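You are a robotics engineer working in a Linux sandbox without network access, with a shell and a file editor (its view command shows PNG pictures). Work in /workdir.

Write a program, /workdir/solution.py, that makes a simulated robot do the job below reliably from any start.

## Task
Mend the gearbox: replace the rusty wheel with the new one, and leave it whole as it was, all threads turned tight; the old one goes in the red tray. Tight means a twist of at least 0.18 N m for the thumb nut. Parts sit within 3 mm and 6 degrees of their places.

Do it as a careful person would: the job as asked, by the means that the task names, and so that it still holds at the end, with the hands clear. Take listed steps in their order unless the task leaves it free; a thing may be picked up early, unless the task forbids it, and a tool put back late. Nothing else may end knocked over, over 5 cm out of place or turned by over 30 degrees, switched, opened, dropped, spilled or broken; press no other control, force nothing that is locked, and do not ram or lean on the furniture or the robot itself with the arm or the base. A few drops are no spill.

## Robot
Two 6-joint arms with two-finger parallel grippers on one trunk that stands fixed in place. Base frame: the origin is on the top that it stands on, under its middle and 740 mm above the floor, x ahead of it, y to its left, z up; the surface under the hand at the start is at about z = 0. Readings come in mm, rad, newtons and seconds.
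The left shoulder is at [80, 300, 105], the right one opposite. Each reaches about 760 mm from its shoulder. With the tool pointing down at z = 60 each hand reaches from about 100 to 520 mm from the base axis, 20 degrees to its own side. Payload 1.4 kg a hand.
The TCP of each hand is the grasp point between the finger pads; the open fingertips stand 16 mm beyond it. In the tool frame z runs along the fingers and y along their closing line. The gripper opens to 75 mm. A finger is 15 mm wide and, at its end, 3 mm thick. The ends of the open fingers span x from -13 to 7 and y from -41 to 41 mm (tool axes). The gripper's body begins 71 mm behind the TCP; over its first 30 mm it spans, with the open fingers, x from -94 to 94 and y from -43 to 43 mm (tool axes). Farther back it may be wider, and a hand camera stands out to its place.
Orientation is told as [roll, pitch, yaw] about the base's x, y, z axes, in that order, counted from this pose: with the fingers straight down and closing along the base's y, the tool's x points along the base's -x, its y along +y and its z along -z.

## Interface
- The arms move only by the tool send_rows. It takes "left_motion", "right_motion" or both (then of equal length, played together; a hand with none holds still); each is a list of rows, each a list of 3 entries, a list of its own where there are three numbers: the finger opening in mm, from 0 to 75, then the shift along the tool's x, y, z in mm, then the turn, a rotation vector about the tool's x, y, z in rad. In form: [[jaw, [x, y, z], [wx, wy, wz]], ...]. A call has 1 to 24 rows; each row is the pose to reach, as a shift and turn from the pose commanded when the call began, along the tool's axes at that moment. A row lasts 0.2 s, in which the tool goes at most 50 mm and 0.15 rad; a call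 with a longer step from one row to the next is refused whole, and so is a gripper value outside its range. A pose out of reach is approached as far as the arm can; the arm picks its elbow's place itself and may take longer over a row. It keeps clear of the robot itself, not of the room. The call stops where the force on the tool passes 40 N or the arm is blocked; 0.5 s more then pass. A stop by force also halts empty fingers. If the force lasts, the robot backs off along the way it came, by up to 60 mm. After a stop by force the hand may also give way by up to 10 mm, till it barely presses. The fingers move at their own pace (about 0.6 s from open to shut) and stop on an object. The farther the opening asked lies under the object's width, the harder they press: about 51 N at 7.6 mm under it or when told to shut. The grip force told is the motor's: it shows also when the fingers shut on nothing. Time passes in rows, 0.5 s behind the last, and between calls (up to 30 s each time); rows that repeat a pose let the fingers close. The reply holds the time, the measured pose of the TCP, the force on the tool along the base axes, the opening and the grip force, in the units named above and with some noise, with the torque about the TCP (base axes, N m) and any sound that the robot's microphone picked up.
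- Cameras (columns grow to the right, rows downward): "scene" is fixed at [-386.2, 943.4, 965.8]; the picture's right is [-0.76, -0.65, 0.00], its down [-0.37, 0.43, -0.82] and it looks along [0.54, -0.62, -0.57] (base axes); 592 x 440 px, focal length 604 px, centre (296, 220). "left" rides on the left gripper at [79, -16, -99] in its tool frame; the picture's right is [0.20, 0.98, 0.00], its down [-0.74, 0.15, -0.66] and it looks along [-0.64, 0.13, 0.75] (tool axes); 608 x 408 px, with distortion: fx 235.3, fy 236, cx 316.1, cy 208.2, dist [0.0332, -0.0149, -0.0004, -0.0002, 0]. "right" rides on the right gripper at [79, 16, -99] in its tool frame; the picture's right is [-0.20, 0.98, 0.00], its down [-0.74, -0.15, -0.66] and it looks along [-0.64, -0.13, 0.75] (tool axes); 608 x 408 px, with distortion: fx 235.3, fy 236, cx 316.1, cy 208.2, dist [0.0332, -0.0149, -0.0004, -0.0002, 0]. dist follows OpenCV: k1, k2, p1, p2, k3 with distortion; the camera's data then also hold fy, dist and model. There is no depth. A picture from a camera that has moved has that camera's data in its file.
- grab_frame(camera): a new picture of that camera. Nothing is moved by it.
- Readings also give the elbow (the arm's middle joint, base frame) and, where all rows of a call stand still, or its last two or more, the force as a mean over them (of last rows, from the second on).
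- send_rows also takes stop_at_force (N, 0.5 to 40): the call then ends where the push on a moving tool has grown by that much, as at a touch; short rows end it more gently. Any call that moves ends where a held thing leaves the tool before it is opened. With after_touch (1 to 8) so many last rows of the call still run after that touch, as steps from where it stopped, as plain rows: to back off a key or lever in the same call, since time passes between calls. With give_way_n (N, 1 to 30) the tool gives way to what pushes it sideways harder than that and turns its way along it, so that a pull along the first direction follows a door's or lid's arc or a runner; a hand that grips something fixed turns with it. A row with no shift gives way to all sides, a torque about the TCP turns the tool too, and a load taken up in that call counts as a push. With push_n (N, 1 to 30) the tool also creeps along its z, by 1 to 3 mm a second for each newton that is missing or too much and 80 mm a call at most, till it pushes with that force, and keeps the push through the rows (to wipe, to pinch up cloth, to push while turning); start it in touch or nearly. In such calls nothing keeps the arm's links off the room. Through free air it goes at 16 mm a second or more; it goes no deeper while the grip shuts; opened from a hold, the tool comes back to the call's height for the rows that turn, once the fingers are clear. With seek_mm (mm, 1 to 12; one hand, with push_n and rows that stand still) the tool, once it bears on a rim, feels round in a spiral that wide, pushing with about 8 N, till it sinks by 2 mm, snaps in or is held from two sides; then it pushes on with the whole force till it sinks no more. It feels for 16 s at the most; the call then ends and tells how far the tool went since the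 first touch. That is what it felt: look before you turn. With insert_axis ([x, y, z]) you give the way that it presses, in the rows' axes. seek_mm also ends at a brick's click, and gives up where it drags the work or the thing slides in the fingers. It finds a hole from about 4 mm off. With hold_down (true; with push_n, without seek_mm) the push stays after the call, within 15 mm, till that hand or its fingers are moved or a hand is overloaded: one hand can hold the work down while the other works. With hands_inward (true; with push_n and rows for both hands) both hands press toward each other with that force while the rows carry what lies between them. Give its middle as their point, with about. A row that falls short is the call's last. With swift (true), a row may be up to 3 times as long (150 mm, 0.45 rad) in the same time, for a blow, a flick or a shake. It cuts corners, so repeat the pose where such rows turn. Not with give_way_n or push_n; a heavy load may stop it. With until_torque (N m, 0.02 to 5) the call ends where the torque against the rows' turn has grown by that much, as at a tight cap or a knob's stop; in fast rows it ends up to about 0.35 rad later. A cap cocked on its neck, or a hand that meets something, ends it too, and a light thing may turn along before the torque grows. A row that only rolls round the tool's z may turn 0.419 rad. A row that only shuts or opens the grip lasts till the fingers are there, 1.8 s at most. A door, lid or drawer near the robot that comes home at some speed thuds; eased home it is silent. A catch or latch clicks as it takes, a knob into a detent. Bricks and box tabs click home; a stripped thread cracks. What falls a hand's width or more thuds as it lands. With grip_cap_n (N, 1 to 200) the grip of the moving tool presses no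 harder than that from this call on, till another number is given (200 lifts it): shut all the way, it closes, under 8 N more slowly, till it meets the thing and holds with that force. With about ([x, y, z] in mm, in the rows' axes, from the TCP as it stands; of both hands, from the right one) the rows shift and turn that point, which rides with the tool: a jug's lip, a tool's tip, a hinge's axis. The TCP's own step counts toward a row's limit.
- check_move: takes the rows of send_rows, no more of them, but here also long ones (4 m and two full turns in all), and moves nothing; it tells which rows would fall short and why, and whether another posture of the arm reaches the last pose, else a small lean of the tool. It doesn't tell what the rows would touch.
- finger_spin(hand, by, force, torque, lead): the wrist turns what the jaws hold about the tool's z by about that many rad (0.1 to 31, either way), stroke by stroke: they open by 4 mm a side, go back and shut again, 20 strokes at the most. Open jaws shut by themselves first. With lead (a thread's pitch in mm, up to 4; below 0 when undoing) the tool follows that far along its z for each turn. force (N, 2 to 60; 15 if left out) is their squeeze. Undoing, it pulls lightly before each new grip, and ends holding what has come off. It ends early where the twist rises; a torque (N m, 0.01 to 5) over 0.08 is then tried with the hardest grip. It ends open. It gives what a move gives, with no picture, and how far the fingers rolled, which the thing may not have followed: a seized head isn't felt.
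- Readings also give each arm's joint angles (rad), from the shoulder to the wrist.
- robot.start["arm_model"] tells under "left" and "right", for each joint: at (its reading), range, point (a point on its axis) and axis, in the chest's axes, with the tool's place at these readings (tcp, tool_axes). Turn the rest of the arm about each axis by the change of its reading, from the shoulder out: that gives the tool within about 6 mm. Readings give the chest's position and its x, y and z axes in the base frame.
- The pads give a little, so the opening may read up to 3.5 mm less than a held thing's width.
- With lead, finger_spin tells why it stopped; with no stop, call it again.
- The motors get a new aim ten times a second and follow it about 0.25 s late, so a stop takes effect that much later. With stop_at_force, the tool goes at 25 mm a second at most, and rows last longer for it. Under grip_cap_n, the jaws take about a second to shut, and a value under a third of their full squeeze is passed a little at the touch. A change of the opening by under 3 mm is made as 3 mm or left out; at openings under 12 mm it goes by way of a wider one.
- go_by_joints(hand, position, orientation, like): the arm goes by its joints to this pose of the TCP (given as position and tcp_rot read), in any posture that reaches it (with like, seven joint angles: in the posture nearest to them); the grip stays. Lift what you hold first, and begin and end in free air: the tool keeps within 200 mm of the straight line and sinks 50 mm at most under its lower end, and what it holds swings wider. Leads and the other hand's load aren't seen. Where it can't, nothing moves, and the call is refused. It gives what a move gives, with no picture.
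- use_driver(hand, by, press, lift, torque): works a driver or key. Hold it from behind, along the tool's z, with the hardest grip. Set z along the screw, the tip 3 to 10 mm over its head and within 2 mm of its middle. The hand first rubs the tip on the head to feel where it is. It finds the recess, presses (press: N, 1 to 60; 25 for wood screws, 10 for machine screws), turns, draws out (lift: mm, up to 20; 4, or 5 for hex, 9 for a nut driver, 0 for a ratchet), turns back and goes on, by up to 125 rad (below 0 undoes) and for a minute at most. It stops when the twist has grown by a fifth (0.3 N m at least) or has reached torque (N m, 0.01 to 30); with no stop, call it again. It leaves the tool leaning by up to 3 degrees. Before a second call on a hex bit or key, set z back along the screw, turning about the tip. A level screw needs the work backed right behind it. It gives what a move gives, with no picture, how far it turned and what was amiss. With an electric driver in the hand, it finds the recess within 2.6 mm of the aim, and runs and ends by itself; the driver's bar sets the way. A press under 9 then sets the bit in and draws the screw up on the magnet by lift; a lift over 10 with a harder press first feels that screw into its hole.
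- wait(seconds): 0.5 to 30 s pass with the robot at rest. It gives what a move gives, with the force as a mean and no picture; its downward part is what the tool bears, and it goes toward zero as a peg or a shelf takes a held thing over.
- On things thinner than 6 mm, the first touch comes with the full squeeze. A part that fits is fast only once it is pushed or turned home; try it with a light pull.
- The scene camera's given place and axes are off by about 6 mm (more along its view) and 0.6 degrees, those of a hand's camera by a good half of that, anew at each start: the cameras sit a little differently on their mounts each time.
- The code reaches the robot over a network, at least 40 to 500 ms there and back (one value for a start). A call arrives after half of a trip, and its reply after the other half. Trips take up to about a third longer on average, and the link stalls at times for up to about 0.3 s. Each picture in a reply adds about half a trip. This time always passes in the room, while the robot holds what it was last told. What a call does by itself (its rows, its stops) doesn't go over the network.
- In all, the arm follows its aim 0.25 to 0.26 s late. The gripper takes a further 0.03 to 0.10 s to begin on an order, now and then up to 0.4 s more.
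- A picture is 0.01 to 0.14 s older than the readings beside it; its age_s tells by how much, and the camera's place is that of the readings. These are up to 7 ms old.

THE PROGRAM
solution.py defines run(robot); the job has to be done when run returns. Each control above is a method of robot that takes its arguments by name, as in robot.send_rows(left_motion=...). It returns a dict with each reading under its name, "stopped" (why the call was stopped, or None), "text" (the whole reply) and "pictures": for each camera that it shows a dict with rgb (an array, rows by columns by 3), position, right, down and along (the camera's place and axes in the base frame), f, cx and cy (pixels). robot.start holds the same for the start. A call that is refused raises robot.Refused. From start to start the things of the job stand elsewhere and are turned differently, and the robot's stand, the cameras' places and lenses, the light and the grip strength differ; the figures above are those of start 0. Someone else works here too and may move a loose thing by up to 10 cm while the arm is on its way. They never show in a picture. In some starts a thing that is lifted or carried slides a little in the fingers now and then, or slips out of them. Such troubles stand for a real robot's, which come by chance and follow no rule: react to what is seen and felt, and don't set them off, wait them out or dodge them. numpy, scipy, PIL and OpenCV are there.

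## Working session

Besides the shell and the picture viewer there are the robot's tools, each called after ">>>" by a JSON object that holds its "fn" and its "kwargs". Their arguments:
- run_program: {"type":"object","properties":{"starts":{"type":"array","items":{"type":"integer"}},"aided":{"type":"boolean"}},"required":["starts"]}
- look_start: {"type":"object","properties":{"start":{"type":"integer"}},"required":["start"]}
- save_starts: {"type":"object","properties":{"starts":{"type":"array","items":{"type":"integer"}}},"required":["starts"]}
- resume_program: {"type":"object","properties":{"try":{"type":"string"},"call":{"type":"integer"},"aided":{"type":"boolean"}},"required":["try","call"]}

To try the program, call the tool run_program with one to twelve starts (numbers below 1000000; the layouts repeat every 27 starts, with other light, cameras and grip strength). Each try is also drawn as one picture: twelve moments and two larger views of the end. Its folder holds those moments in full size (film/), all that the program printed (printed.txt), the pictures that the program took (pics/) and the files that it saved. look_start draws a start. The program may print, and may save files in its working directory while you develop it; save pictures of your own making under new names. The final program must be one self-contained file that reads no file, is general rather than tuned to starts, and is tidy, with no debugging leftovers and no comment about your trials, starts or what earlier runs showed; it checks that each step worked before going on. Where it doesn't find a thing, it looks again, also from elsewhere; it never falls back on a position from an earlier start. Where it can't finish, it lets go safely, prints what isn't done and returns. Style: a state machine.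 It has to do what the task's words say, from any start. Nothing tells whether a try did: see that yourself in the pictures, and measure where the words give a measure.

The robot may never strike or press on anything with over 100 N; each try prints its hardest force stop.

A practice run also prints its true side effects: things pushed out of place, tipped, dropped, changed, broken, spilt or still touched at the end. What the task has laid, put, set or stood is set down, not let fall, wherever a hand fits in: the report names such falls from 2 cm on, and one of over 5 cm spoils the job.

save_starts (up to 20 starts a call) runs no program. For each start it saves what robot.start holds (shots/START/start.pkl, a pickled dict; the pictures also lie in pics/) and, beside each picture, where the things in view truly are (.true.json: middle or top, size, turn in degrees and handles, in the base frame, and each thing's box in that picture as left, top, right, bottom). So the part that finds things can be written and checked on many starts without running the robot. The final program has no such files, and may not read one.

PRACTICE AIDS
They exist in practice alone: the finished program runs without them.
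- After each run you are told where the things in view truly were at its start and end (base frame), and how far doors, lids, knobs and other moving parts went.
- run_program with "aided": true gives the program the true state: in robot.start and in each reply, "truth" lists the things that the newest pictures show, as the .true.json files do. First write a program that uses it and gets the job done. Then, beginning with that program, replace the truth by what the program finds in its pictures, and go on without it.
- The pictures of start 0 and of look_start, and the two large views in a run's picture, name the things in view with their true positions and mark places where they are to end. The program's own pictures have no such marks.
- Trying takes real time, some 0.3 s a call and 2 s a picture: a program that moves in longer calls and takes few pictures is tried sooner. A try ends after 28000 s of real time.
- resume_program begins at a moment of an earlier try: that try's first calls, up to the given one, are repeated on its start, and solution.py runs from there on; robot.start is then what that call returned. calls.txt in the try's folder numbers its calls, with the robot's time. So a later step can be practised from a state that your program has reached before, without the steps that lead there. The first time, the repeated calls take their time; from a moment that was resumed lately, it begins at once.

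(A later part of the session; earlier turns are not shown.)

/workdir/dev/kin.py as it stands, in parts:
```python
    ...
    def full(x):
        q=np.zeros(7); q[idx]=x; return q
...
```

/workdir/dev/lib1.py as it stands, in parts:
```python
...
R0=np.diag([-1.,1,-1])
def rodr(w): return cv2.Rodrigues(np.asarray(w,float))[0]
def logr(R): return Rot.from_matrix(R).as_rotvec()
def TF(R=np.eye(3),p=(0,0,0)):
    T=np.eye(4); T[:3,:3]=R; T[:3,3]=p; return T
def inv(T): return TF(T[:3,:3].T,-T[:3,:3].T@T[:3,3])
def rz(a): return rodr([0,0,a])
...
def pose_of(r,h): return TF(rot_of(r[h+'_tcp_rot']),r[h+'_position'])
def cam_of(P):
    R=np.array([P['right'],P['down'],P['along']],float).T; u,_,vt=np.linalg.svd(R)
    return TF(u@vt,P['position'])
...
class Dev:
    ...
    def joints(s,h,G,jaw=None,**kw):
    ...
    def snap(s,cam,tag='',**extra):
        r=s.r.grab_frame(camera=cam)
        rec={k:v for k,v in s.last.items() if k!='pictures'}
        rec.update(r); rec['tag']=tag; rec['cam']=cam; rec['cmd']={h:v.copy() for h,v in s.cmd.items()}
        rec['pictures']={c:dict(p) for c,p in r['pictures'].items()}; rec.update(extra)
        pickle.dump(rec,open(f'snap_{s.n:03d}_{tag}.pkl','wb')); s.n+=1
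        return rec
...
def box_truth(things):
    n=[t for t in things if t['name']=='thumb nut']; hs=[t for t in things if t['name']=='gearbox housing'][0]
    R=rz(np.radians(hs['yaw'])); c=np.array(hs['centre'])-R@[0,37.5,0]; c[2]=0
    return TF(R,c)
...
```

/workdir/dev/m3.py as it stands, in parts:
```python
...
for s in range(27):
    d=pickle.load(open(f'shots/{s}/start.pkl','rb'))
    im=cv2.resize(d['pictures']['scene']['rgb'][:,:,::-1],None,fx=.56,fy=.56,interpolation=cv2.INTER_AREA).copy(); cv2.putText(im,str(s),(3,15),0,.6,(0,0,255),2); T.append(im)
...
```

View /workdir/pics/m.png

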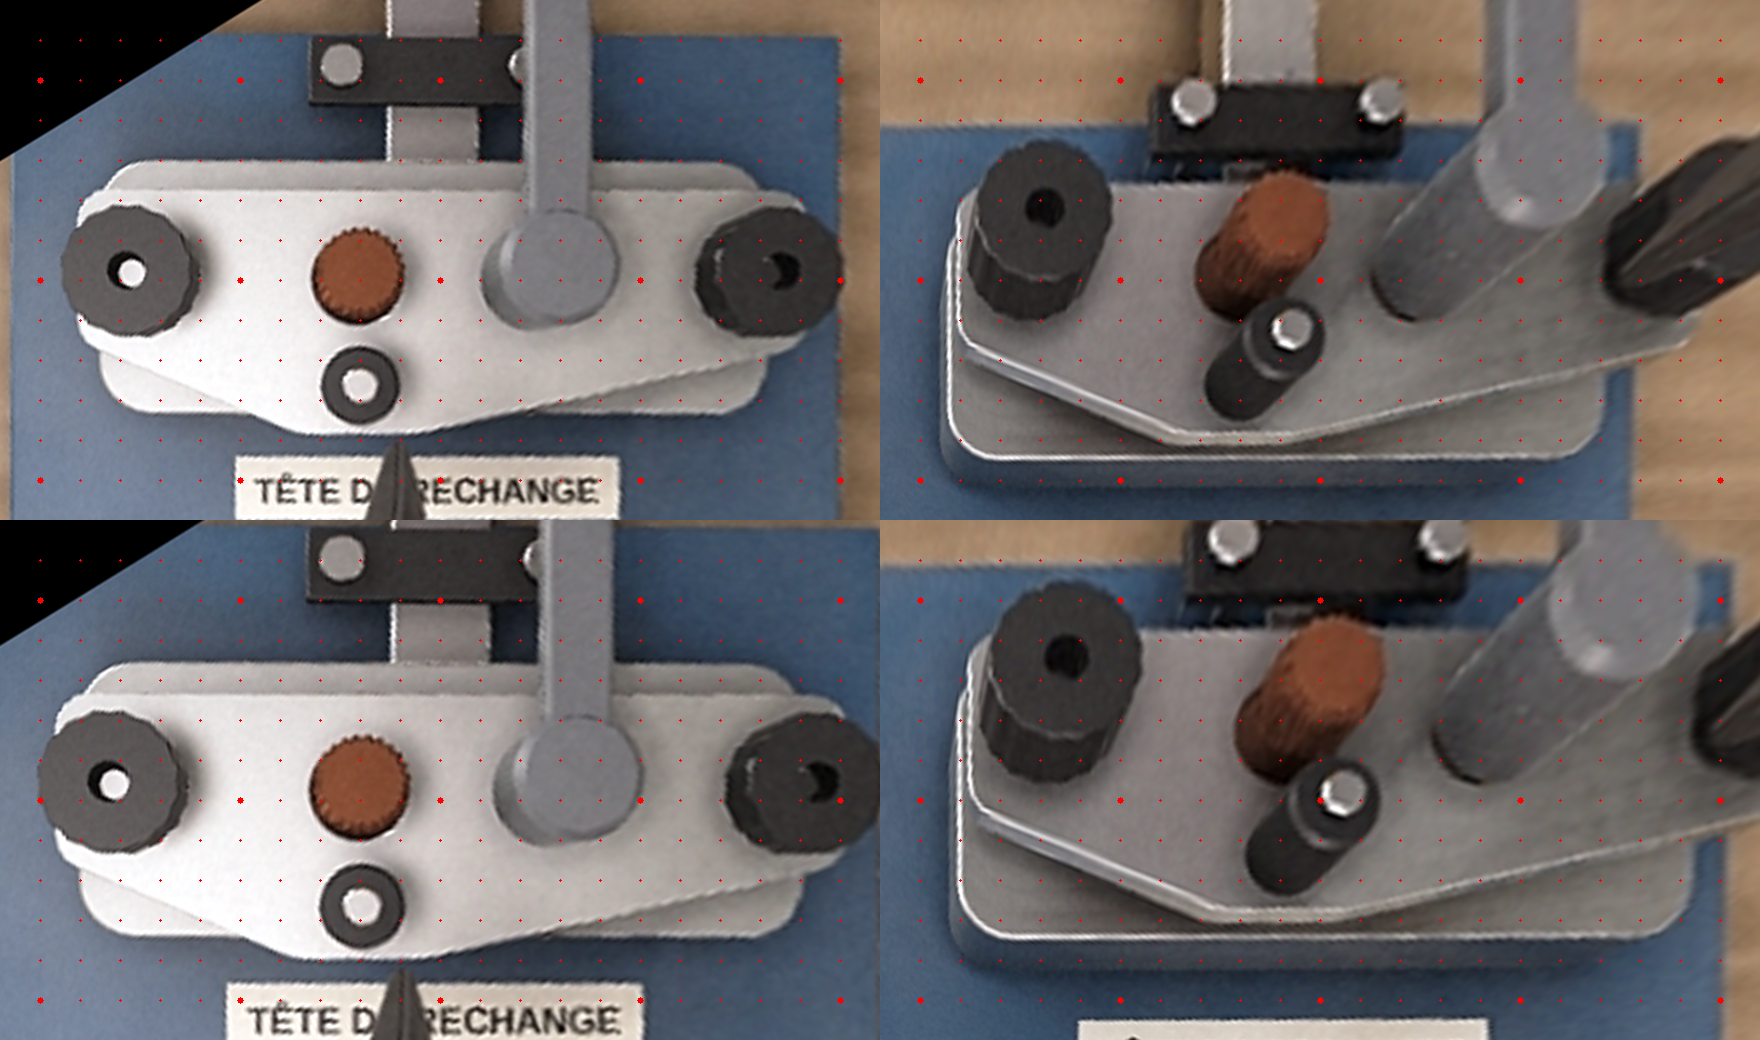

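```bash
cd /workdir; cat > dev/vis.py <<'E'
# ---- shapes
def circle(r,c=(0,0),n=24):
    a=np.arange(n)*2*np.pi/n
    return np.c_[c[0]+r*np.cos(a),c[1]+r*np.sin(a)]
def rect(x0,x1,y0,y1): return np.array([[x0,y0],[x1,y0],[x1,y1],[x0,y1]],float)
def rounded(poly,r,n=4):
    poly=np.asarray(poly,float); out=[]
    for a,b,c,rad in zip(np.roll(poly,1,0),poly,np.roll(poly,-1,0),np.broadcast_to(r,len(poly))):
        if rad==0: out.append(b); continue
        a0=np.arctan2(*(b-a)[::-1]); turn=(np.arctan2(*(c-b)[::-1])-a0)%(2*np.pi)
        mid=b+rad/np.cos(turn/2)*np.array([-np.sin(a0+turn/2),np.cos(a0+turn/2)])
        out+=[mid+rad*np.array([np.sin(t),-np.cos(t)]) for t in a0+turn*np.linspace(0,1,n)]
    return np.array(out)
def unit(v): return v/np.maximum(np.linalg.norm(v,axis=-1,keepdims=True),1e-9)
def move_pts(T,P): return P@T[:3,:3].T+T[:3,3]
class Shape:
    """Edge samples (point, tangent, the two face normals, crease flag, weight) and the convex solids that hide them."""
    def __init__(s): s.rows=[]; s.hulls=[]; s._a=None; s.tags=[]; s.tag=''
    def edge(s,a,b,n1,n2,weight,step,crease=None):
        if weight<=0: return
        n=max(1,int(round(np.linalg.norm(b-a)/step+0.013)))
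        crease=n1@n2<0.8 if crease is None else crease
        for t in (np.arange(n)+.5)/n: s.rows.append(np.r_[a+t*(b-a),unit(b-a),n1,n2,crease,weight]); s.tags.append(s.tag)
    def loft(s,rings,weight=1.,step=3.,ring_weights=None):
        V=[np.c_[p,np.full(len(p),float(z))] for p,z in rings]; n=len(V[0]); up=np.array([0,0,1.])
        N=[unit(np.cross(np.roll(a,-1,0)-a,b-a)) for a,b in zip(V,V[1:])]
        for a,b,f in zip(V,V[1:],N):
            if b[0,2]-a[0,2]>0.2: s.hulls.append((np.vstack([f,up,-up]),np.r_[(f*a).sum(1),b[0,2],-a[0,2]]))
            for i in range(n): s.edge(a[i],b[i],f[i-1],f[i],weight,min(step,3.))
        F=[np.tile(-up,(n,1))]+N+[np.tile(up,(n,1))]
        for k,a in enumerate(V):
            for i in range(n): s.edge(a[i],a[(i+1)%n],F[k][i],F[k+1][i],weight*(1 if ring_weights is None else ring_weights[k]),step)
        return s
    def prism(s,poly,z0,z1,foot=1.,**kw): return s.loft([(poly,z0),(poly,z1)],ring_weights=(foot,1),**kw)
    def mark(s,poly,z,weight=1.,step=3.,side=1.):
        V=np.c_[poly,np.full(len(poly),float(z))]; up=np.array([0,0,side])
        for a,b in zip(V,np.roll(V,-1,0)): s.edge(a,b,up,up,weight,step,True)
        return s
    @property
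    def a(s):
        if s._a is None or len(s._a)!=len(s.rows): s._a=np.array(s.rows).reshape(-1,14)
        return s._a
    def facing(s,eye):
        a=s.a; v=unit(eye-a[:,:3]); f1=(v*a[:,6:9]).sum(1); f2=(v*a[:,9:12]).sum(1)
        return (f1*f2<0)|((a[:,12]>0)&(np.minimum(f1,f2)>0))
    def hides(s,P,eye,grow=-0.3):
        hid=np.zeros(len(P),bool)
        for A,b in s.hulls:
            d0=P@A.T-b-grow; d1=A@eye-b-grow
            with np.errstate(divide='ignore',invalid='ignore'): t=d0/(d0-d1)
            t0=np.where((d0>0)&(d1<=0),t,0).max(1); t1=np.where((d0<=0)&(d1>0),t,1).min(1)
            hid|=(t1>t0)&~((d0>0)&(d1>0)).any(1)
        return hid
class Picture:
    def __init__(s,pic):
        s.rgb=np.asarray(pic['rgb']); s.h,s.w=s.rgb.shape[:2]
        s.f=np.array([pic['f'],pic.get('fy',pic['f'])]); s.c=np.array([pic['cx'],pic['cy']])-0.5
        s.dist=np.array(pic.get('dist',np.zeros(5)),float); s.told=cam_of(pic)
        s.img=cv2.GaussianBlur(s.rgb.astype(np.float32),(0,0),0.6)
    def project(s,P):
        x=P[...,:2]/np.maximum(P[...,2:],1.); r=np.minimum((x*x).sum(-1,keepdims=True),3.); k1,k2,p1,p2,_=s.dist
        xy=2*x[...,:1]*x[...,1:]
        return (x*(1+k1*r+k2*r*r)+xy*[p1,p2]+(r+2*x*x)*[p2,p1])*s.f+s.c
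    def rays(s,uv):
        uv=np.asarray(uv,float); P=np.concatenate([(uv-s.c)/s.f,np.ones(uv.shape[:-1]+(1,))],-1)*100
        for _ in range(5): P[...,:2]+=(uv-s.project(P))/s.f*100
        return P/100
    def inside(s,uv,m=2): return (uv[...,0]>m)&(uv[...,0]<s.w-1-m)&(uv[...,1]>m)&(uv[...,1]<s.h-1-m)
    def sample(s,uv,img=None):
        uv=uv.astype(np.float32)
        return cv2.remap(s.img if img is None else img,uv[...,0],uv[...,1],cv2.INTER_LINEAR,borderMode=cv2.BORDER_REPLICATE)
    def normals(s,P,D):
        uv=s.project(P); t=unit(s.project(P+0.1*D)-uv)
        return uv,np.stack([t[...,1],-t[...,0]],-1)
    def edges(s,uv,n,reach,keep=3):
        """Offsets along n and strengths of the best few edges near each point."""
        o=np.arange(-reach-1,reach+1.01,0.5); t=np.stack([-n[:,1],n[:,0]],1)
        line=uv[:,None]+o[:,None]*n[:,None]
        prof=sum(s.sample(line+k*t[:,None]) for k in(-1,0,1))/3
        g=np.sqrt(((prof[:,2:]-prof[:,:-2])**2).mean(-1)); o=o[1:-1]
        g*=s.inside(line[:,1:-1],1)
        a,b,c=g[:,:-2],g[:,1:-1],g[:,2:]; peak=np.where((b>a)&(b>=c),b,0)
        pos=o[1:-1]+0.25*(c-a)/np.maximum(2*b-a-c,1e-6)
        k=np.argsort(-peak,1)[:,:keep]
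        return np.take_along_axis(np.clip(pos,-reach-1,reach+1),k,1),np.take_along_axis(peak,k,1)
E
cat > dev/pm.py <<'E'
import sys; sys.path.insert(0,'dev')
from lib1 import *
exec(open('dev/vis.py').read())
import glob,json
from scipy.optimize import least_squares
def load(pat):
    out=[]
    for f in sorted(glob.glob(pat)):
        r=pickle.load(open(f,'rb')); r['file']=f; r['pic']=Picture(r['pictures'][r['cam']]); out.append(r)
    return out
def draw(pic,items,sc=3,box=None,gam=0.75):
    im=(255*(pic.rgb[:,:,::-1]/255.)**gam).astype(np.uint8)
    im=cv2.resize(im,None,fx=sc,fy=sc,interpolation=cv2.INTER_CUBIC)
    for uv,col in items:
        for p in uv:
            if np.isfinite(p).all() and abs(p).max()<2000: cv2.circle(im,(int(((p[0]+.5)*sc-.5)*16),int(((p[1]+.5)*sc-.5)*16)),20,col,-1,cv2.LINE_AA,4)
    if box is not None: im=im[int(box[1]*sc):int(box[3]*sc),int(box[0]*sc):int(box[2]*sc)]
    return im
def tile(ims,nc,out='pics/m.png'):
    H=max(i.shape[0] for i in ims); W=max(i.shape[1] for i in ims)
    ims=[np.pad(i,((0,H-i.shape[0]),(0,W-i.shape[1]),(0,0))) for i in ims]
    while len(ims)%nc: ims.append(ims[0]*0)
    cv2.imwrite(out,np.vstack([np.hstack(ims[i:i+nc]) for i in range(0,len(ims),nc)]))
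def pick(off,st,res,sig):
    """choose the edge nearest the present guess; return offset, weight"""
    w=st/(st+6)*(st>2.0)*np.exp(-0.5*((off-res[:,None])/sig)**2)
    k=w.argmax(1)[:,None]
    return np.take_along_axis(off,k,1)[:,0],np.take_along_axis(w,k,1)[:,0]
def fit_pose(pic,S,T,vis_fn,sched=((8,4),(4,2),(3,1),(2,.7))):
    for reach,sig in sched:
        m=vis_fn(T); a=S.a[m]; P=move_pts(T,a[:,:3]); uv,n=pic.normals(P,a[:,3:6]@T[:3,:3].T)
        off,st=pic.edges(uv,n,reach)
        for it in range(5):
            P=move_pts(T,a[:,:3]); cur=pic.project(P); res=((cur-uv)*n).sum(1)
            o,w=pick(off,st,res,sig); w=w*a[:,13]
            g=np.stack([((pic.project(P+0.01*e)-cur)*n).sum(1)*100 for e in np.eye(3)],1)
            c=P.mean(0); J=np.c_[g,np.cross(P-c,g)]
            d=np.linalg.solve(J.T@(J*w[:,None])+np.diag([.01]*3+[100]*3),J.T@(w*(o-res)))
            R=rodr(d[3:]); T=TF(R,c-R@c+d[:3])@T
    return T,w.sum()/a[:,13].sum()
E
cat > dev/fing.py <<'E'
import sys; sys.path.insert(0,'dev')
from pm import *
# first look: back-project hand-picked finger points
R=load('runs/006_start26/snap_*jaw.pkl')
for r in R:
    h=r['cam']; print(h,r[h+'_opening'],(inv(pose_of(r,h))@r['pic'].told).round(4)[:3].ravel())
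pic=R[0]['pic']; C=inv(pose_of(R[0],'left'))@pic.told
def px(x,y,o): return np.array([(x-o[2]+.5)/2.6-.5+o[0],(y-o[3]+.5)/2.6-.5+o[1]])
o1=(110,140,1040,0); o2=(130,140,0,697)
j1,j2=R[0]['left_opening'],R[2]['left_opening']
for name,a,b,sg in [('tipA',(1414,57),(424,772),-1),('kneeA',(1356,152),(380,843),-1),('shA',(1113,298),(210,1015),-1),('cornA',(1079,350),(189,1067),-1),('slitA',(1291,317),(367,1047),-1),('tipB',(1749,117),(567,797),1),('B2',(1729,152),(545,840),1),('kneeB',(1807,203),(612,882),1),('shB',(1968,376),(741,1047),1),('cornB',(2040,508),(794,1190),1),('slitB',(1866,386),(631,1066),1)]:
    def f(x): return np.r_[pic.project(move_pts(inv(C),x+[0,sg*j1/2,0]))-px(*a,o1),pic.project(move_pts(inv(C),x+[0,sg*j2/2,0]))-px(*b,o2)]
    s=least_squares(f,np.zeros(3)); print(name,s.x,s.fun)
E
python3 dev/fing.py
```

```text
left 75.0 [  0.2   -0.74  -0.64  78.2    0.98   0.15   0.13 -16.6    0.    -0.66   0.75 -99.86]
left 50.0 [  0.2   -0.74  -0.64  78.     0.98   0.15   0.13 -16.8    0.    -0.66   0.75 -99.35]
left 30.0 [  0.2   -0.74  -0.65  78.13   0.98   0.15   0.13 -16.54   0.    -0.66   0.75 -99.29]
left 18.1 [  0.2   -0.74  -0.65  78.23   0.98   0.15   0.13 -16.54   0.    -0.66   0.75 -99.19]
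left 0.0 [  0.2   -0.74  -0.65  78.23   0.98   0.15   0.13 -16.64   0.    -0.66   0.75 -99.29]
right 75.0 [ -0.2   -0.74  -0.64  78.32   0.98  -0.15  -0.13  15.94  -0.    -0.66   0.75 -98.65]
right 50.0 [ -0.2   -0.74  -0.65  78.56   0.98  -0.15  -0.13  16.18   0.    -0.66   0.75 -98.72]
right 30.0 [ -0.2   -0.74  -0.64  78.44   0.98  -0.15  -0.13  15.97   0.    -0.66   0.75 -98.67]
right 18.1 [ -0.2   -0.74  -0.64  78.54   0.98  -0.15  -0.13  15.97   0.    -0.66   0.75 -98.61]
right 0.0 [ -0.2   -0.74  -0.64  78.44   0.98  -0.15  -0.13  15.97   0.    -0.66   0.75 -98.61]
tipA [ 3.64 -0.05 18.74] [ 0.01 -0.05 -0.01  0.05]
kneeA [-4.99 -6.85 -1.89] [ 0.71 -4.5  -0.73  4.62]
shA [  5.46 -23.16 -51.42] [ 0.03 -0.25 -0.03  0.26]
cornA [  4.5  -23.42 -58.34] [ 0.01 -0.06 -0.01  0.07]
slitA [  2.94  -2.57 -50.73] [-0.29  2.61  0.31 -2.71]
tipB [ 2.36  3.94 20.71] [ 0.04 -0.23 -0.04  0.23]
B2 [-5.05  0.26 14.04] [-0.2   1.19  0.2  -1.17]
kneeB [ 1.65 10.78 -6.91] [ 0.05 -0.31 -0.05  0.3 ]
shB [  6.71  22.53 -47.49] [ 0.21 -1.6  -0.2   1.56]
cornB [  4.06  25.   -65.97] [-0.01  0.14  0.01 -0.14]
slitB [  4.27   5.55 -50.68] [-0.02  0.15  0.02 -0.14]
```

```bash
cd /workdir; cat > dev/e4.py <<'E'
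def run(robot):
    D=Dev(robot); G=box_truth(robot.start['truth'])
    for h,sg in(('left',1),('right',-1)):
        home=TF(R0,[300,300*sg,150])
        D.joints(h,home)
        for j in (55,38,24,14):
            D.line(h,jaw=j,hold=4); D.snap(h,'jaw')
        D.line(h,jaw=75,hold=3)
        p=G[:3,3]+[0,20*sg,135]
        a0=np.arctan2(p[1]-300*sg,p[0]-60)
        for k,a in enumerate(np.linspace(-1.9,1.9,6)):
            T=TF(rz(a0+a)@R0,p)
            (D.joints if k==0 else D.line)(h,T); D.snap(h,'roll')
        D.joints(h,home)
E
cat dev/lib1.py dev/e4.py > solution.py
```

```text
(no output)
```

>>> {"fn": "run_program", "kwargs": {"starts": [3,9,16,0,29], "aided": true}}

```text
start 3: the program ran to its end; ended at 61 s after 46 calls; force stops 0; side effects: none; picture: runs/007_start3/film.png
truly, at the start (base frame, mm): gearbox housing middle [199.0, 5.0, 29.0], turned -93.0 degrees; new wheel middle [231.0, 279.0, 17.0], turned 75.0 degrees; gear cover middle [154.0, 7.0, 53.0], turned -93.0 degrees; thumb nut middle [165.0, 80.0, 55.0], turned -93.0 degrees; thumb nut middle [159.0, -68.0, 55.0], turned -93.0 degrees; crank middle [211.0, -18.0, 76.0], turned -78.0 degrees; rusty wheel middle [163.0, 28.0, 45.0], turned -93.0 degrees; scrap top [386.0, -212.0, 4.0], turned -95.0 degrees; green parts tray middle [366.0, 285.0, 6.0], turned -95.0 degrees; red tray middle [386.0, -212.0, 16.0], turned -95.0 degrees; opener leaflet middle [593.0, 373.0, 133.0], turned -84.0 degrees; yellow t-shirt middle [568.0, -33.0, 38.0], its own corners (two of the hem, then the upper outer ends) [[653.0, -44.0, 2.0], [563.0, -60.0, 2.0], [550.0, 67.0, 1.0], [625.0, -108.0, 2.0]], the middle of its top edge [479.0, 27.0, 1.0], 17% lying open
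truly, at the end (base frame, mm): gearbox housing middle [199.0, 5.0, 29.0], turned -93.0 degrees; new wheel middle [231.0, 279.0, 17.0], turned 75.0 degrees; gear cover middle [154.0, 7.0, 53.0], turned -93.0 degrees; thumb nut middle [165.0, 80.0, 55.0], turned -93.0 degrees; thumb nut middle [159.0, -68.0, 55.0], turned -93.0 degrees; crank middle [211.0, -18.0, 76.0], turned -78.0 degrees; rusty wheel middle [163.0, 28.0, 45.0], turned -93.0 degrees; scrap top [386.0, -212.0, 4.0], turned -95.0 degrees; green parts tray middle [366.0, 285.0, 6.0], turned -95.0 degrees; red tray middle [386.0, -212.0, 16.0], turned -95.0 degrees; opener leaflet middle [593.0, 373.0, 133.0], turned -84.0 degrees; yellow t-shirt middle [568.0, -33.0, 38.0], its own corners (two of the hem, then the upper outer ends) [[653.0, -44.0, 2.0], [563.0, -60.0, 2.0], [550.0, 67.0, 1.0], [625.0, -108.0, 2.0]], the middle of its top edge [479.0, 27.0, 1.0], 17% lying open

start 9: the program ran to its end; ended at 68 s after 46 calls; force stops 0; side effects: none; picture: runs/007_start9/film.png
truly, at the start (base frame, mm): gearbox housing middle [191.0, -30.0, 29.0], turned -86.0 degrees; new wheel middle [157.0, 158.0, 17.0], turned 66.0 degrees; gear cover middle [145.0, -33.0, 53.0], turned -86.0 degrees; thumb nut middle [149.0, 41.0, 55.0], turned -86.0 degrees; thumb nut middle [158.0, -106.0, 55.0], turned -86.0 degrees; crank middle [204.0, -51.0, 76.0], turned -71.0 degrees; rusty wheel middle [152.0, -11.0, 45.0], turned -86.0 degrees; scrap top [358.0, -297.0, 4.0], turned -106.0 degrees; red tray middle [358.0, -297.0, 16.0], turned -106.0 degrees; opener leaflet middle [534.0, 337.0, 133.0], turned -99.0 degrees; green parts tray middle [298.0, 232.0, 6.0], turned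 -63.0 degrees; yellow t-shirt middle [518.0, -33.0, 38.0], its own corners (two of the hem, then the upper outer ends) [[603.0, -44.0, 2.0], [513.0, -60.0, 2.0], [500.0, 67.0, 1.0], [575.0, -108.0, 2.0]], the middle of its top edge [429.0, 27.0, 1.0], 17% lying open
truly, at the end (base frame, mm): gearbox housing middle [191.0, -30.0, 29.0], turned -86.0 degrees; new wheel middle [157.0, 158.0, 17.0], turned 66.0 degrees; gear cover middle [145.0, -33.0, 53.0], turned -86.0 degrees; thumb nut middle [149.0, 41.0, 55.0], turned -86.0 degrees; thumb nut middle [158.0, -106.0, 55.0], turned -86.0 degrees; crank middle [204.0, -51.0, 76.0], turned -71.0 degrees; rusty wheel middle [152.0, -11.0, 45.0], turned -86.0 degrees; scrap top [358.0, -297.0, 4.0], turned -106.0 degrees; red tray middle [358.0, -297.0, 16.0], turned -106.0 degrees; green parts tray middle [298.0, 232.0, 6.0], turned -63.0 degrees; opener leaflet middle [534.0, 337.0, 133.0], turned -99.0 degrees; yellow t-shirt middle [518.0, -33.0, 38.0], its own corners (two of the hem, then the upper outer ends) [[603.0, -44.0, 2.0], [513.0, -60.0, 2.0], [500.0, 67.0, 1.0], [575.0, -108.0, 2.0]], the middle of its top edge [429.0, 27.0, 1.0], 17% lying open

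start 16: the program ran to its end; ended at 72 s after 46 calls; force stops 0; side effects: none; picture: runs/007_start16/film.png
truly, at the start (base frame, mm): gearbox housing middle [204.0, -16.0, 29.0], turned -75.0 degrees; new wheel middle [182.0, 191.0, 17.0], turned 105.0 degrees; gear cover middle [160.0, -27.0, 53.0], turned -75.0 degrees; thumb nut middle [149.0, 46.0, 55.0], turned -75.0 degrees; thumb nut middle [186.0, -97.0, 55.0], turned -75.0 degrees; crank middle [221.0, -34.0, 76.0], turned -60.0 degrees; rusty wheel middle [162.0, -5.0, 45.0], turned -75.0 degrees; green parts tray middle [317.0, 326.0, 6.0], turned -118.0 degrees; red tray middle [297.0, -274.0, 16.0], turned -111.0 degrees; opener leaflet middle [537.0, 372.0, 133.0], turned -83.0 degrees; yellow t-shirt middle [518.0, 17.0, 38.0], its own corners (two of the hem, then the upper outer ends) [[603.0, 6.0, 2.0], [513.0, -10.0, 2.0], [500.0, 117.0, 1.0], [575.0, -58.0, 2.0]], the middle of its top edge [429.0, 77.0, 1.0], 17% lying open
truly, at the end (base frame, mm): gearbox housing middle [204.0, -16.0, 29.0], turned -75.0 degrees; new wheel middle [182.0, 191.0, 17.0], turned 105.0 degrees; gear cover middle [160.0, -27.0, 53.0], turned -75.0 degrees; thumb nut middle [149.0, 46.0, 55.0], turned -75.0 degrees; thumb nut middle [186.0, -97.0, 55.0], turned -75.0 degrees; crank middle [221.0, -34.0, 76.0], turned -60.0 degrees; rusty wheel middle [162.0, -5.0, 45.0], turned -75.0 degrees; scrap top [297.0, -274.0, 4.0], turned -111.0 degrees; red tray middle [297.0, -274.0, 16.0], turned -111.0 degrees; green parts tray middle [317.0, 326.0, 6.0], turned -118.0 degrees; opener leaflet middle [537.0, 372.0, 133.0], turned -83.0 degrees; yellow t-shirt middle [518.0, 17.0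, 38.0], its own corners (two of the hem, then the upper outer ends) [[603.0, 6.0, 2.0], [513.0, -10.0, 2.0], [500.0, 117.0, 1.0], [575.0, -58.0, 2.0]], the middle of its top edge [429.0, 77.0, 1.0], 17% lying open

start 0: the program ran to its end; ended at 64 s after 46 calls; force stops 0; side effects: none; picture: runs/007_start0/film.png
truly, at the start (base frame, mm): gearbox housing middle [251.0, -32.0, 29.0], turned -91.0 degrees; new wheel middle [442.0, 218.0, 17.0], turned 31.0 degrees; gear cover middle [205.0, -31.0, 53.0], turned -91.0 degrees; thumb nut middle [215.0, 43.0, 55.0], turned -91.0 degrees; thumb nut middle [212.0, -105.0, 55.0], turned -91.0 degrees; crank middle [263.0, -54.0, 76.0], turned -76.0 degrees; rusty wheel middle [214.0, -10.0, 45.0], turned -91.0 degrees; scrap top [333.0, -290.0, 4.0], turned -62.0 degrees; red tray middle [333.0, -290.0, 16.0], turned -62.0 degrees; green parts tray middle [340.0, 260.0, 6.0], turned -90.0 degrees; opener leaflet middle [599.0, 339.0, 133.0], turned -91.0 degrees; yellow t-shirt middle [568.0, -33.0, 38.0], its own corners (two of the hem, then the upper outer ends) [[653.0, -44.0, 2.0], [563.0, -60.0, 2.0], [550.0, 67.0, 1.0], [625.0, -108.0, 2.0]], the middle of its top edge [479.0, 27.0, 1.0], 17% lying open
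truly, at the end (base frame, mm): gearbox housing middle [251.0, -32.0, 29.0], turned -91.0 degrees; new wheel middle [442.0, 218.0, 17.0], turned 31.0 degrees; gear cover middle [205.0, -31.0, 53.0], turned -91.0 degrees; thumb nut middle [215.0, 43.0, 55.0], turned -91.0 degrees; thumb nut middle [212.0, -105.0, 55.0], turned -91.0 degrees; crank middle [263.0, -54.0, 76.0], turned -76.0 degrees; rusty wheel middle [214.0, -10.0, 45.0], turned -91.0 degrees; scrap top [333.0, -290.0, 4.0], turned -62.0 degrees; red tray middle [333.0, -290.0, 16.0], turned -62.0 degrees; green parts tray middle [340.0, 260.0, 6.0], turned -90.0 degrees; opener leaflet middle [599.0, 339.0, 133.0], turned -91.0 degrees; yellow t-shirt middle [568.0, -33.0, 38.0], its own corners (two of the hem, then the upper outer ends) [[653.0, -44.0, 2.0], [563.0, -60.0, 2.0], [550.0, 67.0, 1.0], [625.0, -108.0, 2.0]], the middle of its top edge [479.0, 27.0, 1.0], 17% lying open

start 29: the program ran to its end; ended at 58 s after 46 calls; force stops 0; side effects: none; picture: runs/007_start29/film.png
truly, at the start (base frame, mm): gearbox housing middle [206.0, -7.0, 29.0], turned -107.0 degrees; new wheel middle [217.0, 217.0, 17.0], turned 59.0 degrees; gear cover middle [163.0, 6.0, 53.0], turned -107.0 degrees; thumb nut middle [191.0, 74.0, 55.0], turned -107.0 degrees; thumb nut middle [149.0, -67.0, 55.0], turned -107.0 degrees; crank middle [212.0, -32.0, 76.0], turned -92.0 degrees; rusty wheel middle [176.0, 24.0, 45.0], turned -107.0 degrees; scrap top [450.0, -321.0, 4.0], turned -106.0 degrees; green parts tray middle [372.0, 300.0, 6.0], turned -119.0 degrees; red tray middle [450.0, -321.0, 16.0], turned -106.0 degrees; opener leaflet middle [574.0, 364.0, 133.0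], turned -91.0 degrees; yellow t-shirt middle [568.0, -33.0, 38.0], its own corners (two of the hem, then the upper outer ends) [[653.0, -44.0, 2.0], [563.0, -60.0, 2.0], [550.0, 67.0, 1.0], [625.0, -108.0, 2.0]], the middle of its top edge [479.0, 27.0, 1.0], 17% lying open
truly, at the end (base frame, mm): gearbox housing middle [206.0, -7.0, 29.0], turned -107.0 degrees; new wheel middle [217.0, 217.0, 17.0], turned 59.0 degrees; gear cover middle [163.0, 6.0, 53.0], turned -107.0 degrees; thumb nut middle [191.0, 74.0, 55.0], turned -107.0 degrees; thumb nut middle [149.0, -67.0, 55.0], turned -107.0 degrees; crank middle [212.0, -32.0, 76.0], turned -92.0 degrees; rusty wheel middle [176.0, 24.0, 45.0], turned -107.0 degrees; scrap top [450.0, -321.0, 4.0], turned -106.0 degrees; green parts tray middle [372.0, 300.0, 6.0], turned -119.0 degrees; red tray middle [450.0, -321.0, 16.0], turned -106.0 degrees; opener leaflet middle [574.0, 364.0, 133.0], turned -91.0 degrees; yellow t-shirt middle [568.0, -33.0, 38.0], its own corners (two of the hem, then the upper outer ends) [[653.0, -44.0, 2.0], [563.0, -60.0, 2.0], [550.0, 67.0, 1.0], [625.0, -108.0, 2.0]], the middle of its top edge [479.0, 27.0, 1.0], 17% lying open
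```

```bash
cd /workdir; cat > dev/fing2.py <<'E'
import sys; sys.path.insert(0,'dev')
from pm import *
from scipy.sparse import lil_matrix
MIR=np.diag([1.,-1,1])
data=[]; groups={}
for s in sorted(int(x) for x in os.listdir('shots')):
    d=pickle.load(open(f'shots/{s}/start.pkl','rb'))
    for h in('left','right'):
        pic=Picture(d['pictures'][h]); g=groups.setdefault((s,h),dict(i=len(groups),told=inv(pose_of(d,h))@pic.told))
        data.append((pic,h,d[h+'_opening'],g['i']))
for run in glob.glob('runs/00[67]_start*'):
    s=int(run.split('start')[1])
    for r in load(run+'/snap_*jaw.pkl')+load(run+'/snap_*roll.pkl')[::2]:
        h=r['cam']
        if r[h+'_opening']>10: data.append((r['pic'],h,r[h+'_opening'],groups[(s,h)]['i']))
keys=list(groups)
NOM={}
for h in('left','right'):
    Ts=np.array([g['told'] for k,g in groups.items() if k[1]==h]); NOM[h]=TF(Rot.from_matrix(Ts[:,:3,:3]).mean().as_matrix(),Ts[:,:3,3].mean(0)); print(h,NOM[h].round(4).tolist(),Ts[:,:3,3].std(0), np.degrees([logr(t[:3,:3]@NOM[h][:3,:3].T) for t in Ts]).std(0))
r=load('runs/006_start26/snap_000*')[0]; pic=r['pic']; C=NOM['left']
def px(x,y,o=(110,140,1040,0)): return np.array([(x-o[2]+.5)/2.6-.5+o[0],(y-o[3]+.5)/2.6-.5+o[1]])
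def bp(p,ax,val):
    d=C[:3,:3]@pic.rays(px(*p)); return C[:3,3]+d*(val-C[ax,3])/d[ax]
lines=[(-1,[bp(p,0,4) for p in[(1411,57),(1385,108),(1356,152),(1230,228),(1113,298),(1079,350)]]),
(-1,[bp((1420,59),0,3)]+[bp(p,1,-37.5) for p in[(1416,100),(1385,270),(1350,440)]]),
(1,[bp((1745,118),0,2)]+[bp(p,1,37.5) for p in[(1729,152),(1718,250),(1711,400)]]),
(1,[bp(p,0,4) for p in[(1755,117),(1780,160),(1807,203),(1968,376),(2012,462)]])]
sgs=np.concatenate([[sg]*len(l) for sg,l in lines]); V0=np.concatenate([np.array(l)-[0,sg*37.5,0] for sg,l in lines])
segs=[];k=0
for sg,l in lines:
    segs+=[(k+i,k+i+1) for i in range(len(l)-1)]; k+=len(l)
segs+=[(0,6),(10,14)]
SI=[];
for a,b in segs:
    n=int(np.clip(np.linalg.norm(V0[a]-V0[b])/2,2,10)); SI+=[(a,b,(i+.5)/n*.8+.1) for i in range(n)]
SI=np.array(SI); ia,ib,tt=SI[:,0].astype(int),SI[:,1].astype(int),SI[:,2:]
def pts(V,h,jaw):
    W=V+np.outer(sgs,[0,jaw/2,0]); W=W if h=='left' else W@MIR
    return W[ia]*(1-tt)+W[ib]*tt,unit(W[ib]-W[ia])
def cam(h,x): return TF(rodr(x[3:]/100)@NOM[h][:3,:3],NOM[h][:3,3]+x[:3])
V=V0.copy(); X=np.zeros((len(keys),6))
for reach,sig,freeV in((14,8,0),(8,4,0),(4,2,1),(3,1.2,1),(3,.8,1),(2,.6,1)):
    M=[]
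    for pic,h,jaw,g in data:
        P,Dr=pts(V,h,jaw); Ci=inv(cam(h,X[g])); uv,n=pic.normals(move_pts(Ci,P),Dr@Ci[:3,:3].T); off,st=pic.edges(uv,n,reach)
        ok=np.ones(len(P))
        if jaw<45: ok[(ia>=6)&(ia<10)]=0
        ok[(uv[:,1]>285)&(ia>=6)&(ia<14)]=0
        M.append((uv,n,off,st*(st>8),ok))
    for it in range(4):
        nV=V.size; N=nV+X.size; H=np.zeros((N,N)); b=np.zeros(N); ee=[]
        for (pic,h,jaw,g),(uv,n,off,st,ok) in zip(data,M):
            def res(V,x): return ((pic.project(move_pts(inv(cam(h,x)),pts(V,h,jaw)[0]))-uv)*n).sum(1)
            r0=res(V,X[g]); o,w=pick(off,st,r0,sig); w=w*ok
            J=np.zeros((len(r0),nV+6))
            for k in range(3):
                e=np.zeros(3); e[k]=.01; d=(res(V+e,X[g])-r0)*100
                J[np.arange(len(r0)),ia*3+k]=d*(1-tt[:,0]); J[np.arange(len(r0)),ib*3+k]=d*tt[:,0]
            for k in range(6): J[:,nV+k]=(res(V,X[g]+.01*np.eye(6)[k])-r0)*100
            ix=np.r_[np.arange(nV),nV+6*g+np.arange(6)]
            H[np.ix_(ix,ix)]+=J.T@(J*w[:,None]); b[ix]+=J.T@(w*(o-r0)); ee.append(np.sqrt((w*(o-r0)**2).sum()/w.sum()))
        pw=np.r_[np.full(nV,0.05 if freeV else 1e5),np.tile([.1,.1,.1,3,3,3],len(keys))]; cur=np.r_[(V-V0).ravel(),X.ravel()]
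        H+=np.diag(pw); b-=pw*cur
        for k in range(6):
            for h in('left','right'):
                v=np.zeros(N); v[[nV+6*i+k for i,kk in enumerate(keys) if kk[1]==h]]=1; H+=np.outer(v,v)*1; b-=v*(v@cur)*1
        d=np.linalg.solve(H,b); V=V+d[:nV].reshape(-1,3); X=X+d[nV:].reshape(-1,6)
    print(reach,np.mean(ee),np.max(ee))
print(V); print(X.std(0))
told=np.array([groups[k]['told'][:3,3]-NOM[k[1]][:3,3] for k in keys]); print([np.corrcoef(told[:,k],X[:,k])[0,1] for k in range(3)])
pickle.dump(dict(V=V,segs=segs,sgs=sgs,X={k:cam(k[1],x) for k,x in zip(keys,X)},NOM=NOM),open('dev/fing.pkl','wb'))
ims=[]
for i in (0,5,66,69,80,83):
    pic,h,jaw,g=data[i]; ims.append(draw(pic,[(pic.project(move_pts(inv(cam(h,X[g])),pts(V,h,jaw)[0])),(0,255,0))],1.7,(110,140,520,340)))
tile(ims,2)
E
python3 dev/fing2.py
```

```text
left [[0.2025, -0.7386, -0.643, 79.0291], [0.9793, 0.1528, 0.1329, -16.2872], [0.0001, -0.6566, 0.7542, -99.4625], [0.0, 0.0, 0.0, 1.0]] [0.75 0.67 0.16] [0.06 0.06 0.06]
right [[-0.2034, -0.7383, -0.643, 78.9641], [0.9791, -0.1535, -0.1335, 16.406], [-0.0002, -0.6567, 0.7541, -98.7907], [0.0, 0.0, 0.0, 1.0]] [0.6  0.56 0.33] [0.06 0.06 0.06]
14 2.4899541807872563 3.89298856778226
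8 1.8424042261548113 2.6176138965136144
4 0.44664842768455126 1.5685524613871298
3 0.25659203603079284 0.7445402956936689
3 0.2039500195863841 0.5461695896633031
2 0.17937129687415035 0.474277868997168
[[  5.43  -1.99  16.3 ]
 [  5.41  -4.55   2.32]
 [  5.67  -6.84 -11.18]
 [  5.77 -16.29 -33.81]
 [  5.64 -24.06 -52.02]
 [  3.71 -25.9  -55.89]
 [  3.66   0.09  18.3 ]
 [ -6.51   0.41  17.37]
 [-20.03   0.57  -0.86]
 [-55.34  -2.05 -38.79]
 [  4.64   0.87  16.22]
 [ -5.52   0.74  15.85]
 [-18.57   0.84   1.66]
 [-42.6    2.38 -25.37]
 [  5.83   3.15  15.73]
 [  5.6    5.52   3.84]
 [  5.85   7.95 -11.34]
 [  5.56  23.71 -48.06]
 [  4.5   24.77 -59.41]]
[2.8  2.29 4.29 0.4  0.24 0.26]
[np.float64(-0.0455486919614405), np.float64(0.033028164303118786), np.float64(-0.17496162611807037)]
```

View /workdir/pics/m.png

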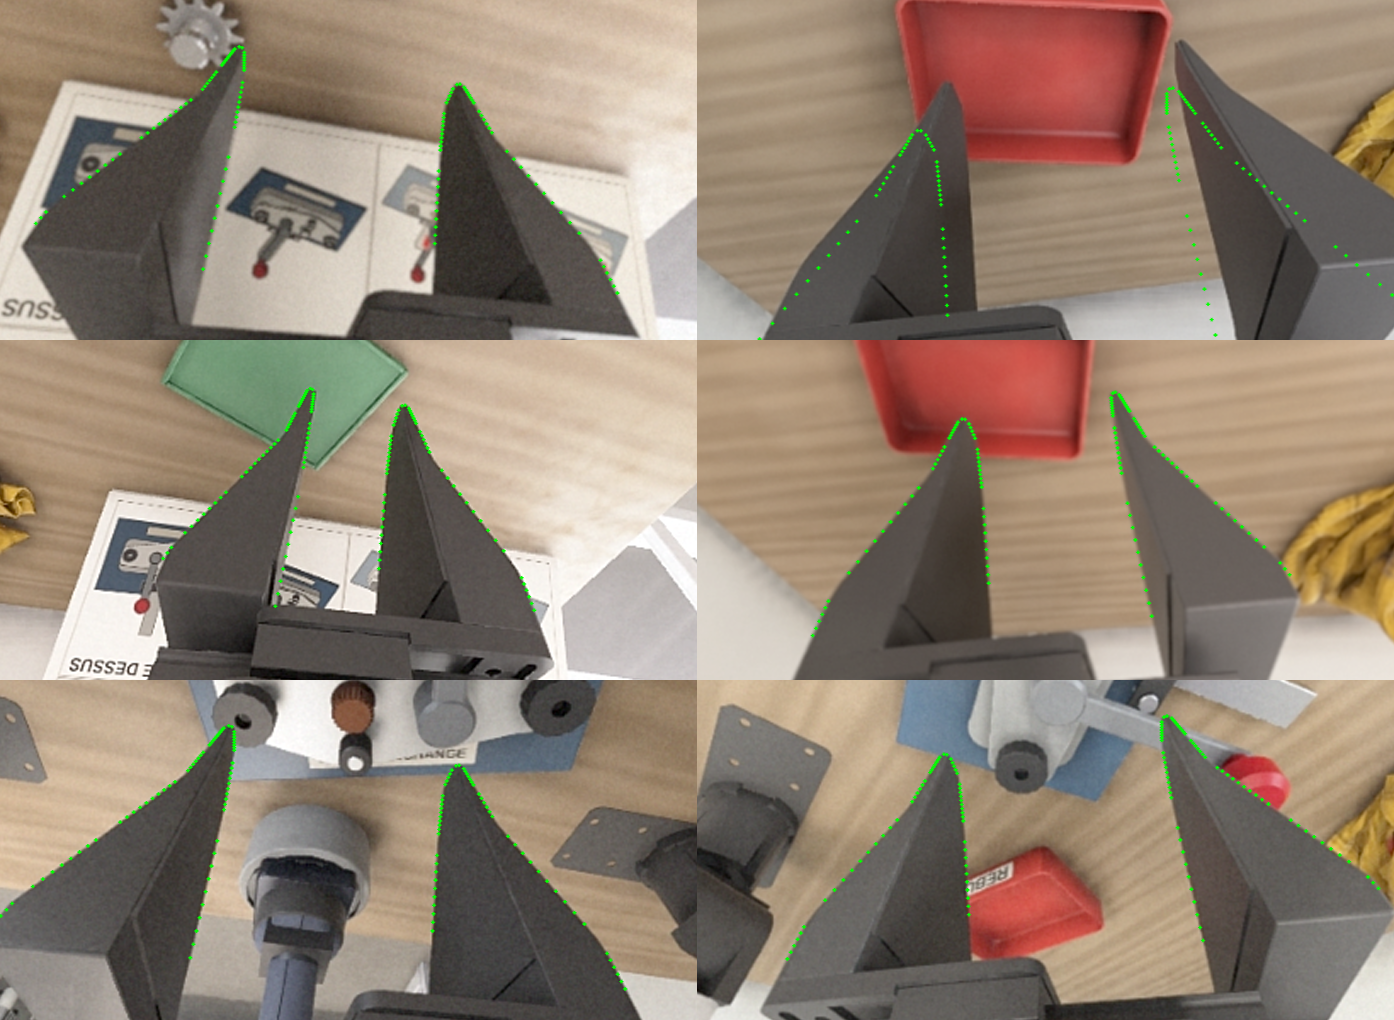

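```bash
cd /workdir; python3 - <<'E'
s=open('dev/fing2.py').read()
s=s.replace("V=V0.copy(); X=np.zeros((len(keys),6))\nfor reach,sig,freeV in((14,8,0),(8,4,0),(4,2,1),","""V0=pickle.load(open('dev/fing.pkl','rb'))['V']; V=V0.copy(); X=np.zeros((len(keys),6))
grid=np.stack(np.meshgrid(*[np.arange(-12,12.1,1.5)]*3),-1).reshape(-1,3)
pol=np.where((ia<6)&(ib!=6),1,np.where(ia==0,-1,np.where(ia<10,-1,np.where((ia<14)&(ib!=14),1,-1))))
for pic,h,jaw,g in data[:len(keys)]:
    P,Dr=pts(V,h,jaw); C=NOM[h]; Pc=move_pts(inv(C),P); uv,n=pic.normals(Pc,Dr@C[:3,:3]); n=n*pol[:,None]*(1 if h=='left' else -1)
    U=pic.project(Pc[None]-(grid@C[:3,:3])[:,None]); gray=pic.img.max(-1)
    d=np.log((pic.sample(U-2*n,gray)+10)/(pic.sample(U+2*n,gray)+10))
    sc=np.clip(d,-.5,.5).mean(1); k=np.abs(sc).argmax(); X[g,:3]=grid[k]
    if abs(sc[k])<.42 or g<2: print(keys[g],grid[k],sc[k])
for reach,sig,freeV in((4,2,0),(4,2,1),(3,1.2,1),""")
s=s.replace("print(V); print(X.std(0))","print(V); print(X.std(0),np.abs(X).max(0))")
open('dev/fing2.py','w').write(s)
E
python3 dev/fing2.py
```

```text
left [[0.2025, -0.7386, -0.643, 79.0291], [0.9793, 0.1528, 0.1329, -16.2872], [0.0001, -0.6566, 0.7542, -99.4625], [0.0, 0.0, 0.0, 1.0]] [0.75 0.67 0.16] [0.06 0.06 0.06]
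right [[-0.2034, -0.7383, -0.643, 78.9641], [0.9791, -0.1535, -0.1335, 16.406], [-0.0002, -0.6567, 0.7541, -98.7907], [0.0, 0.0, 0.0, 1.0]] [0.6  0.56 0.33] [0.06 0.06 0.06]
(0, 'left') [3. 0. 0.] 0.4272126
(0, 'right') [-1.5  1.5  1.5] 0.45494393
(2, 'left') [ 0.  3. -3.] 0.4085958
(6, 'left') [ 3. -3.  3.] 0.36100388
(7, 'left') [-1.5  3.   7.5] 0.39741653
(9, 'left') [-7.5  0.   6. ] 0.41858605
(11, 'left') [1.5 3.  1.5] 0.4159281
(13, 'left') [-6.  -1.5 12. ] 0.41238934
(14, 'left') [-1.5  0.  -1.5] 0.41807693
(16, 'left') [1.5 3.  3. ] 0.3974871
(17, 'left') [-1.5 -3.   1.5] 0.3797169
(17, 'right') [-6.  3.  3.] 0.3994181
(18, 'left') [ 1.5 -1.5 -3. ] 0.39607647
(20, 'left') [1.5 1.5 4.5] 0.41884091
(22, 'left') [-4.5 -1.5  7.5] 0.40985155
(24, 'left') [0. 3. 3.] 0.4190199
(29, 'left') [0.  1.5 4.5] 0.40284652
4 0.33999169697373005 0.8392838293043023
4 0.3255002914477013 0.8087504856819953
3 0.2822683994673934 0.7515066199906466
3 0.28114900770108336 0.7511739262167434
3 0.2551109778340457 0.6396621720772177
2 0.2287936336192682 0.4495866236385905
[[  5.81  -2.18  16.06]
 [  5.74  -4.63   2.72]
 [  6.01  -7.04 -11.36]
 [  6.09 -16.62 -34.23]
 [  5.87 -24.71 -53.04]
 [  5.97 -24.82 -55.5 ]
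 [  3.74  -0.09  18.61]
 [ -5.07   0.41  16.49]
 [-18.12   0.43   1.17]
 [-54.31  -2.08 -39.07]
 [  5.09   0.58  15.82]
 [ -5.31   0.6   15.91]
 [-18.03   0.63   1.99]
 [-42.81   2.23 -25.54]
 [  6.01   2.99  15.7 ]
 [  5.66   5.62   2.95]
 [  6.     7.8  -11.27]
 [  5.74  23.5  -48.02]
 [  4.42  24.84 -59.47]]
[2.83 2.25 3.56 0.36 0.25 0.25] [ 7.84  5.89 12.22  1.19  0.61  0.53]
[np.float64(0.0014255816247111706), np.float64(0.1325436533085009), np.float64(-0.12927667420954436)]
```

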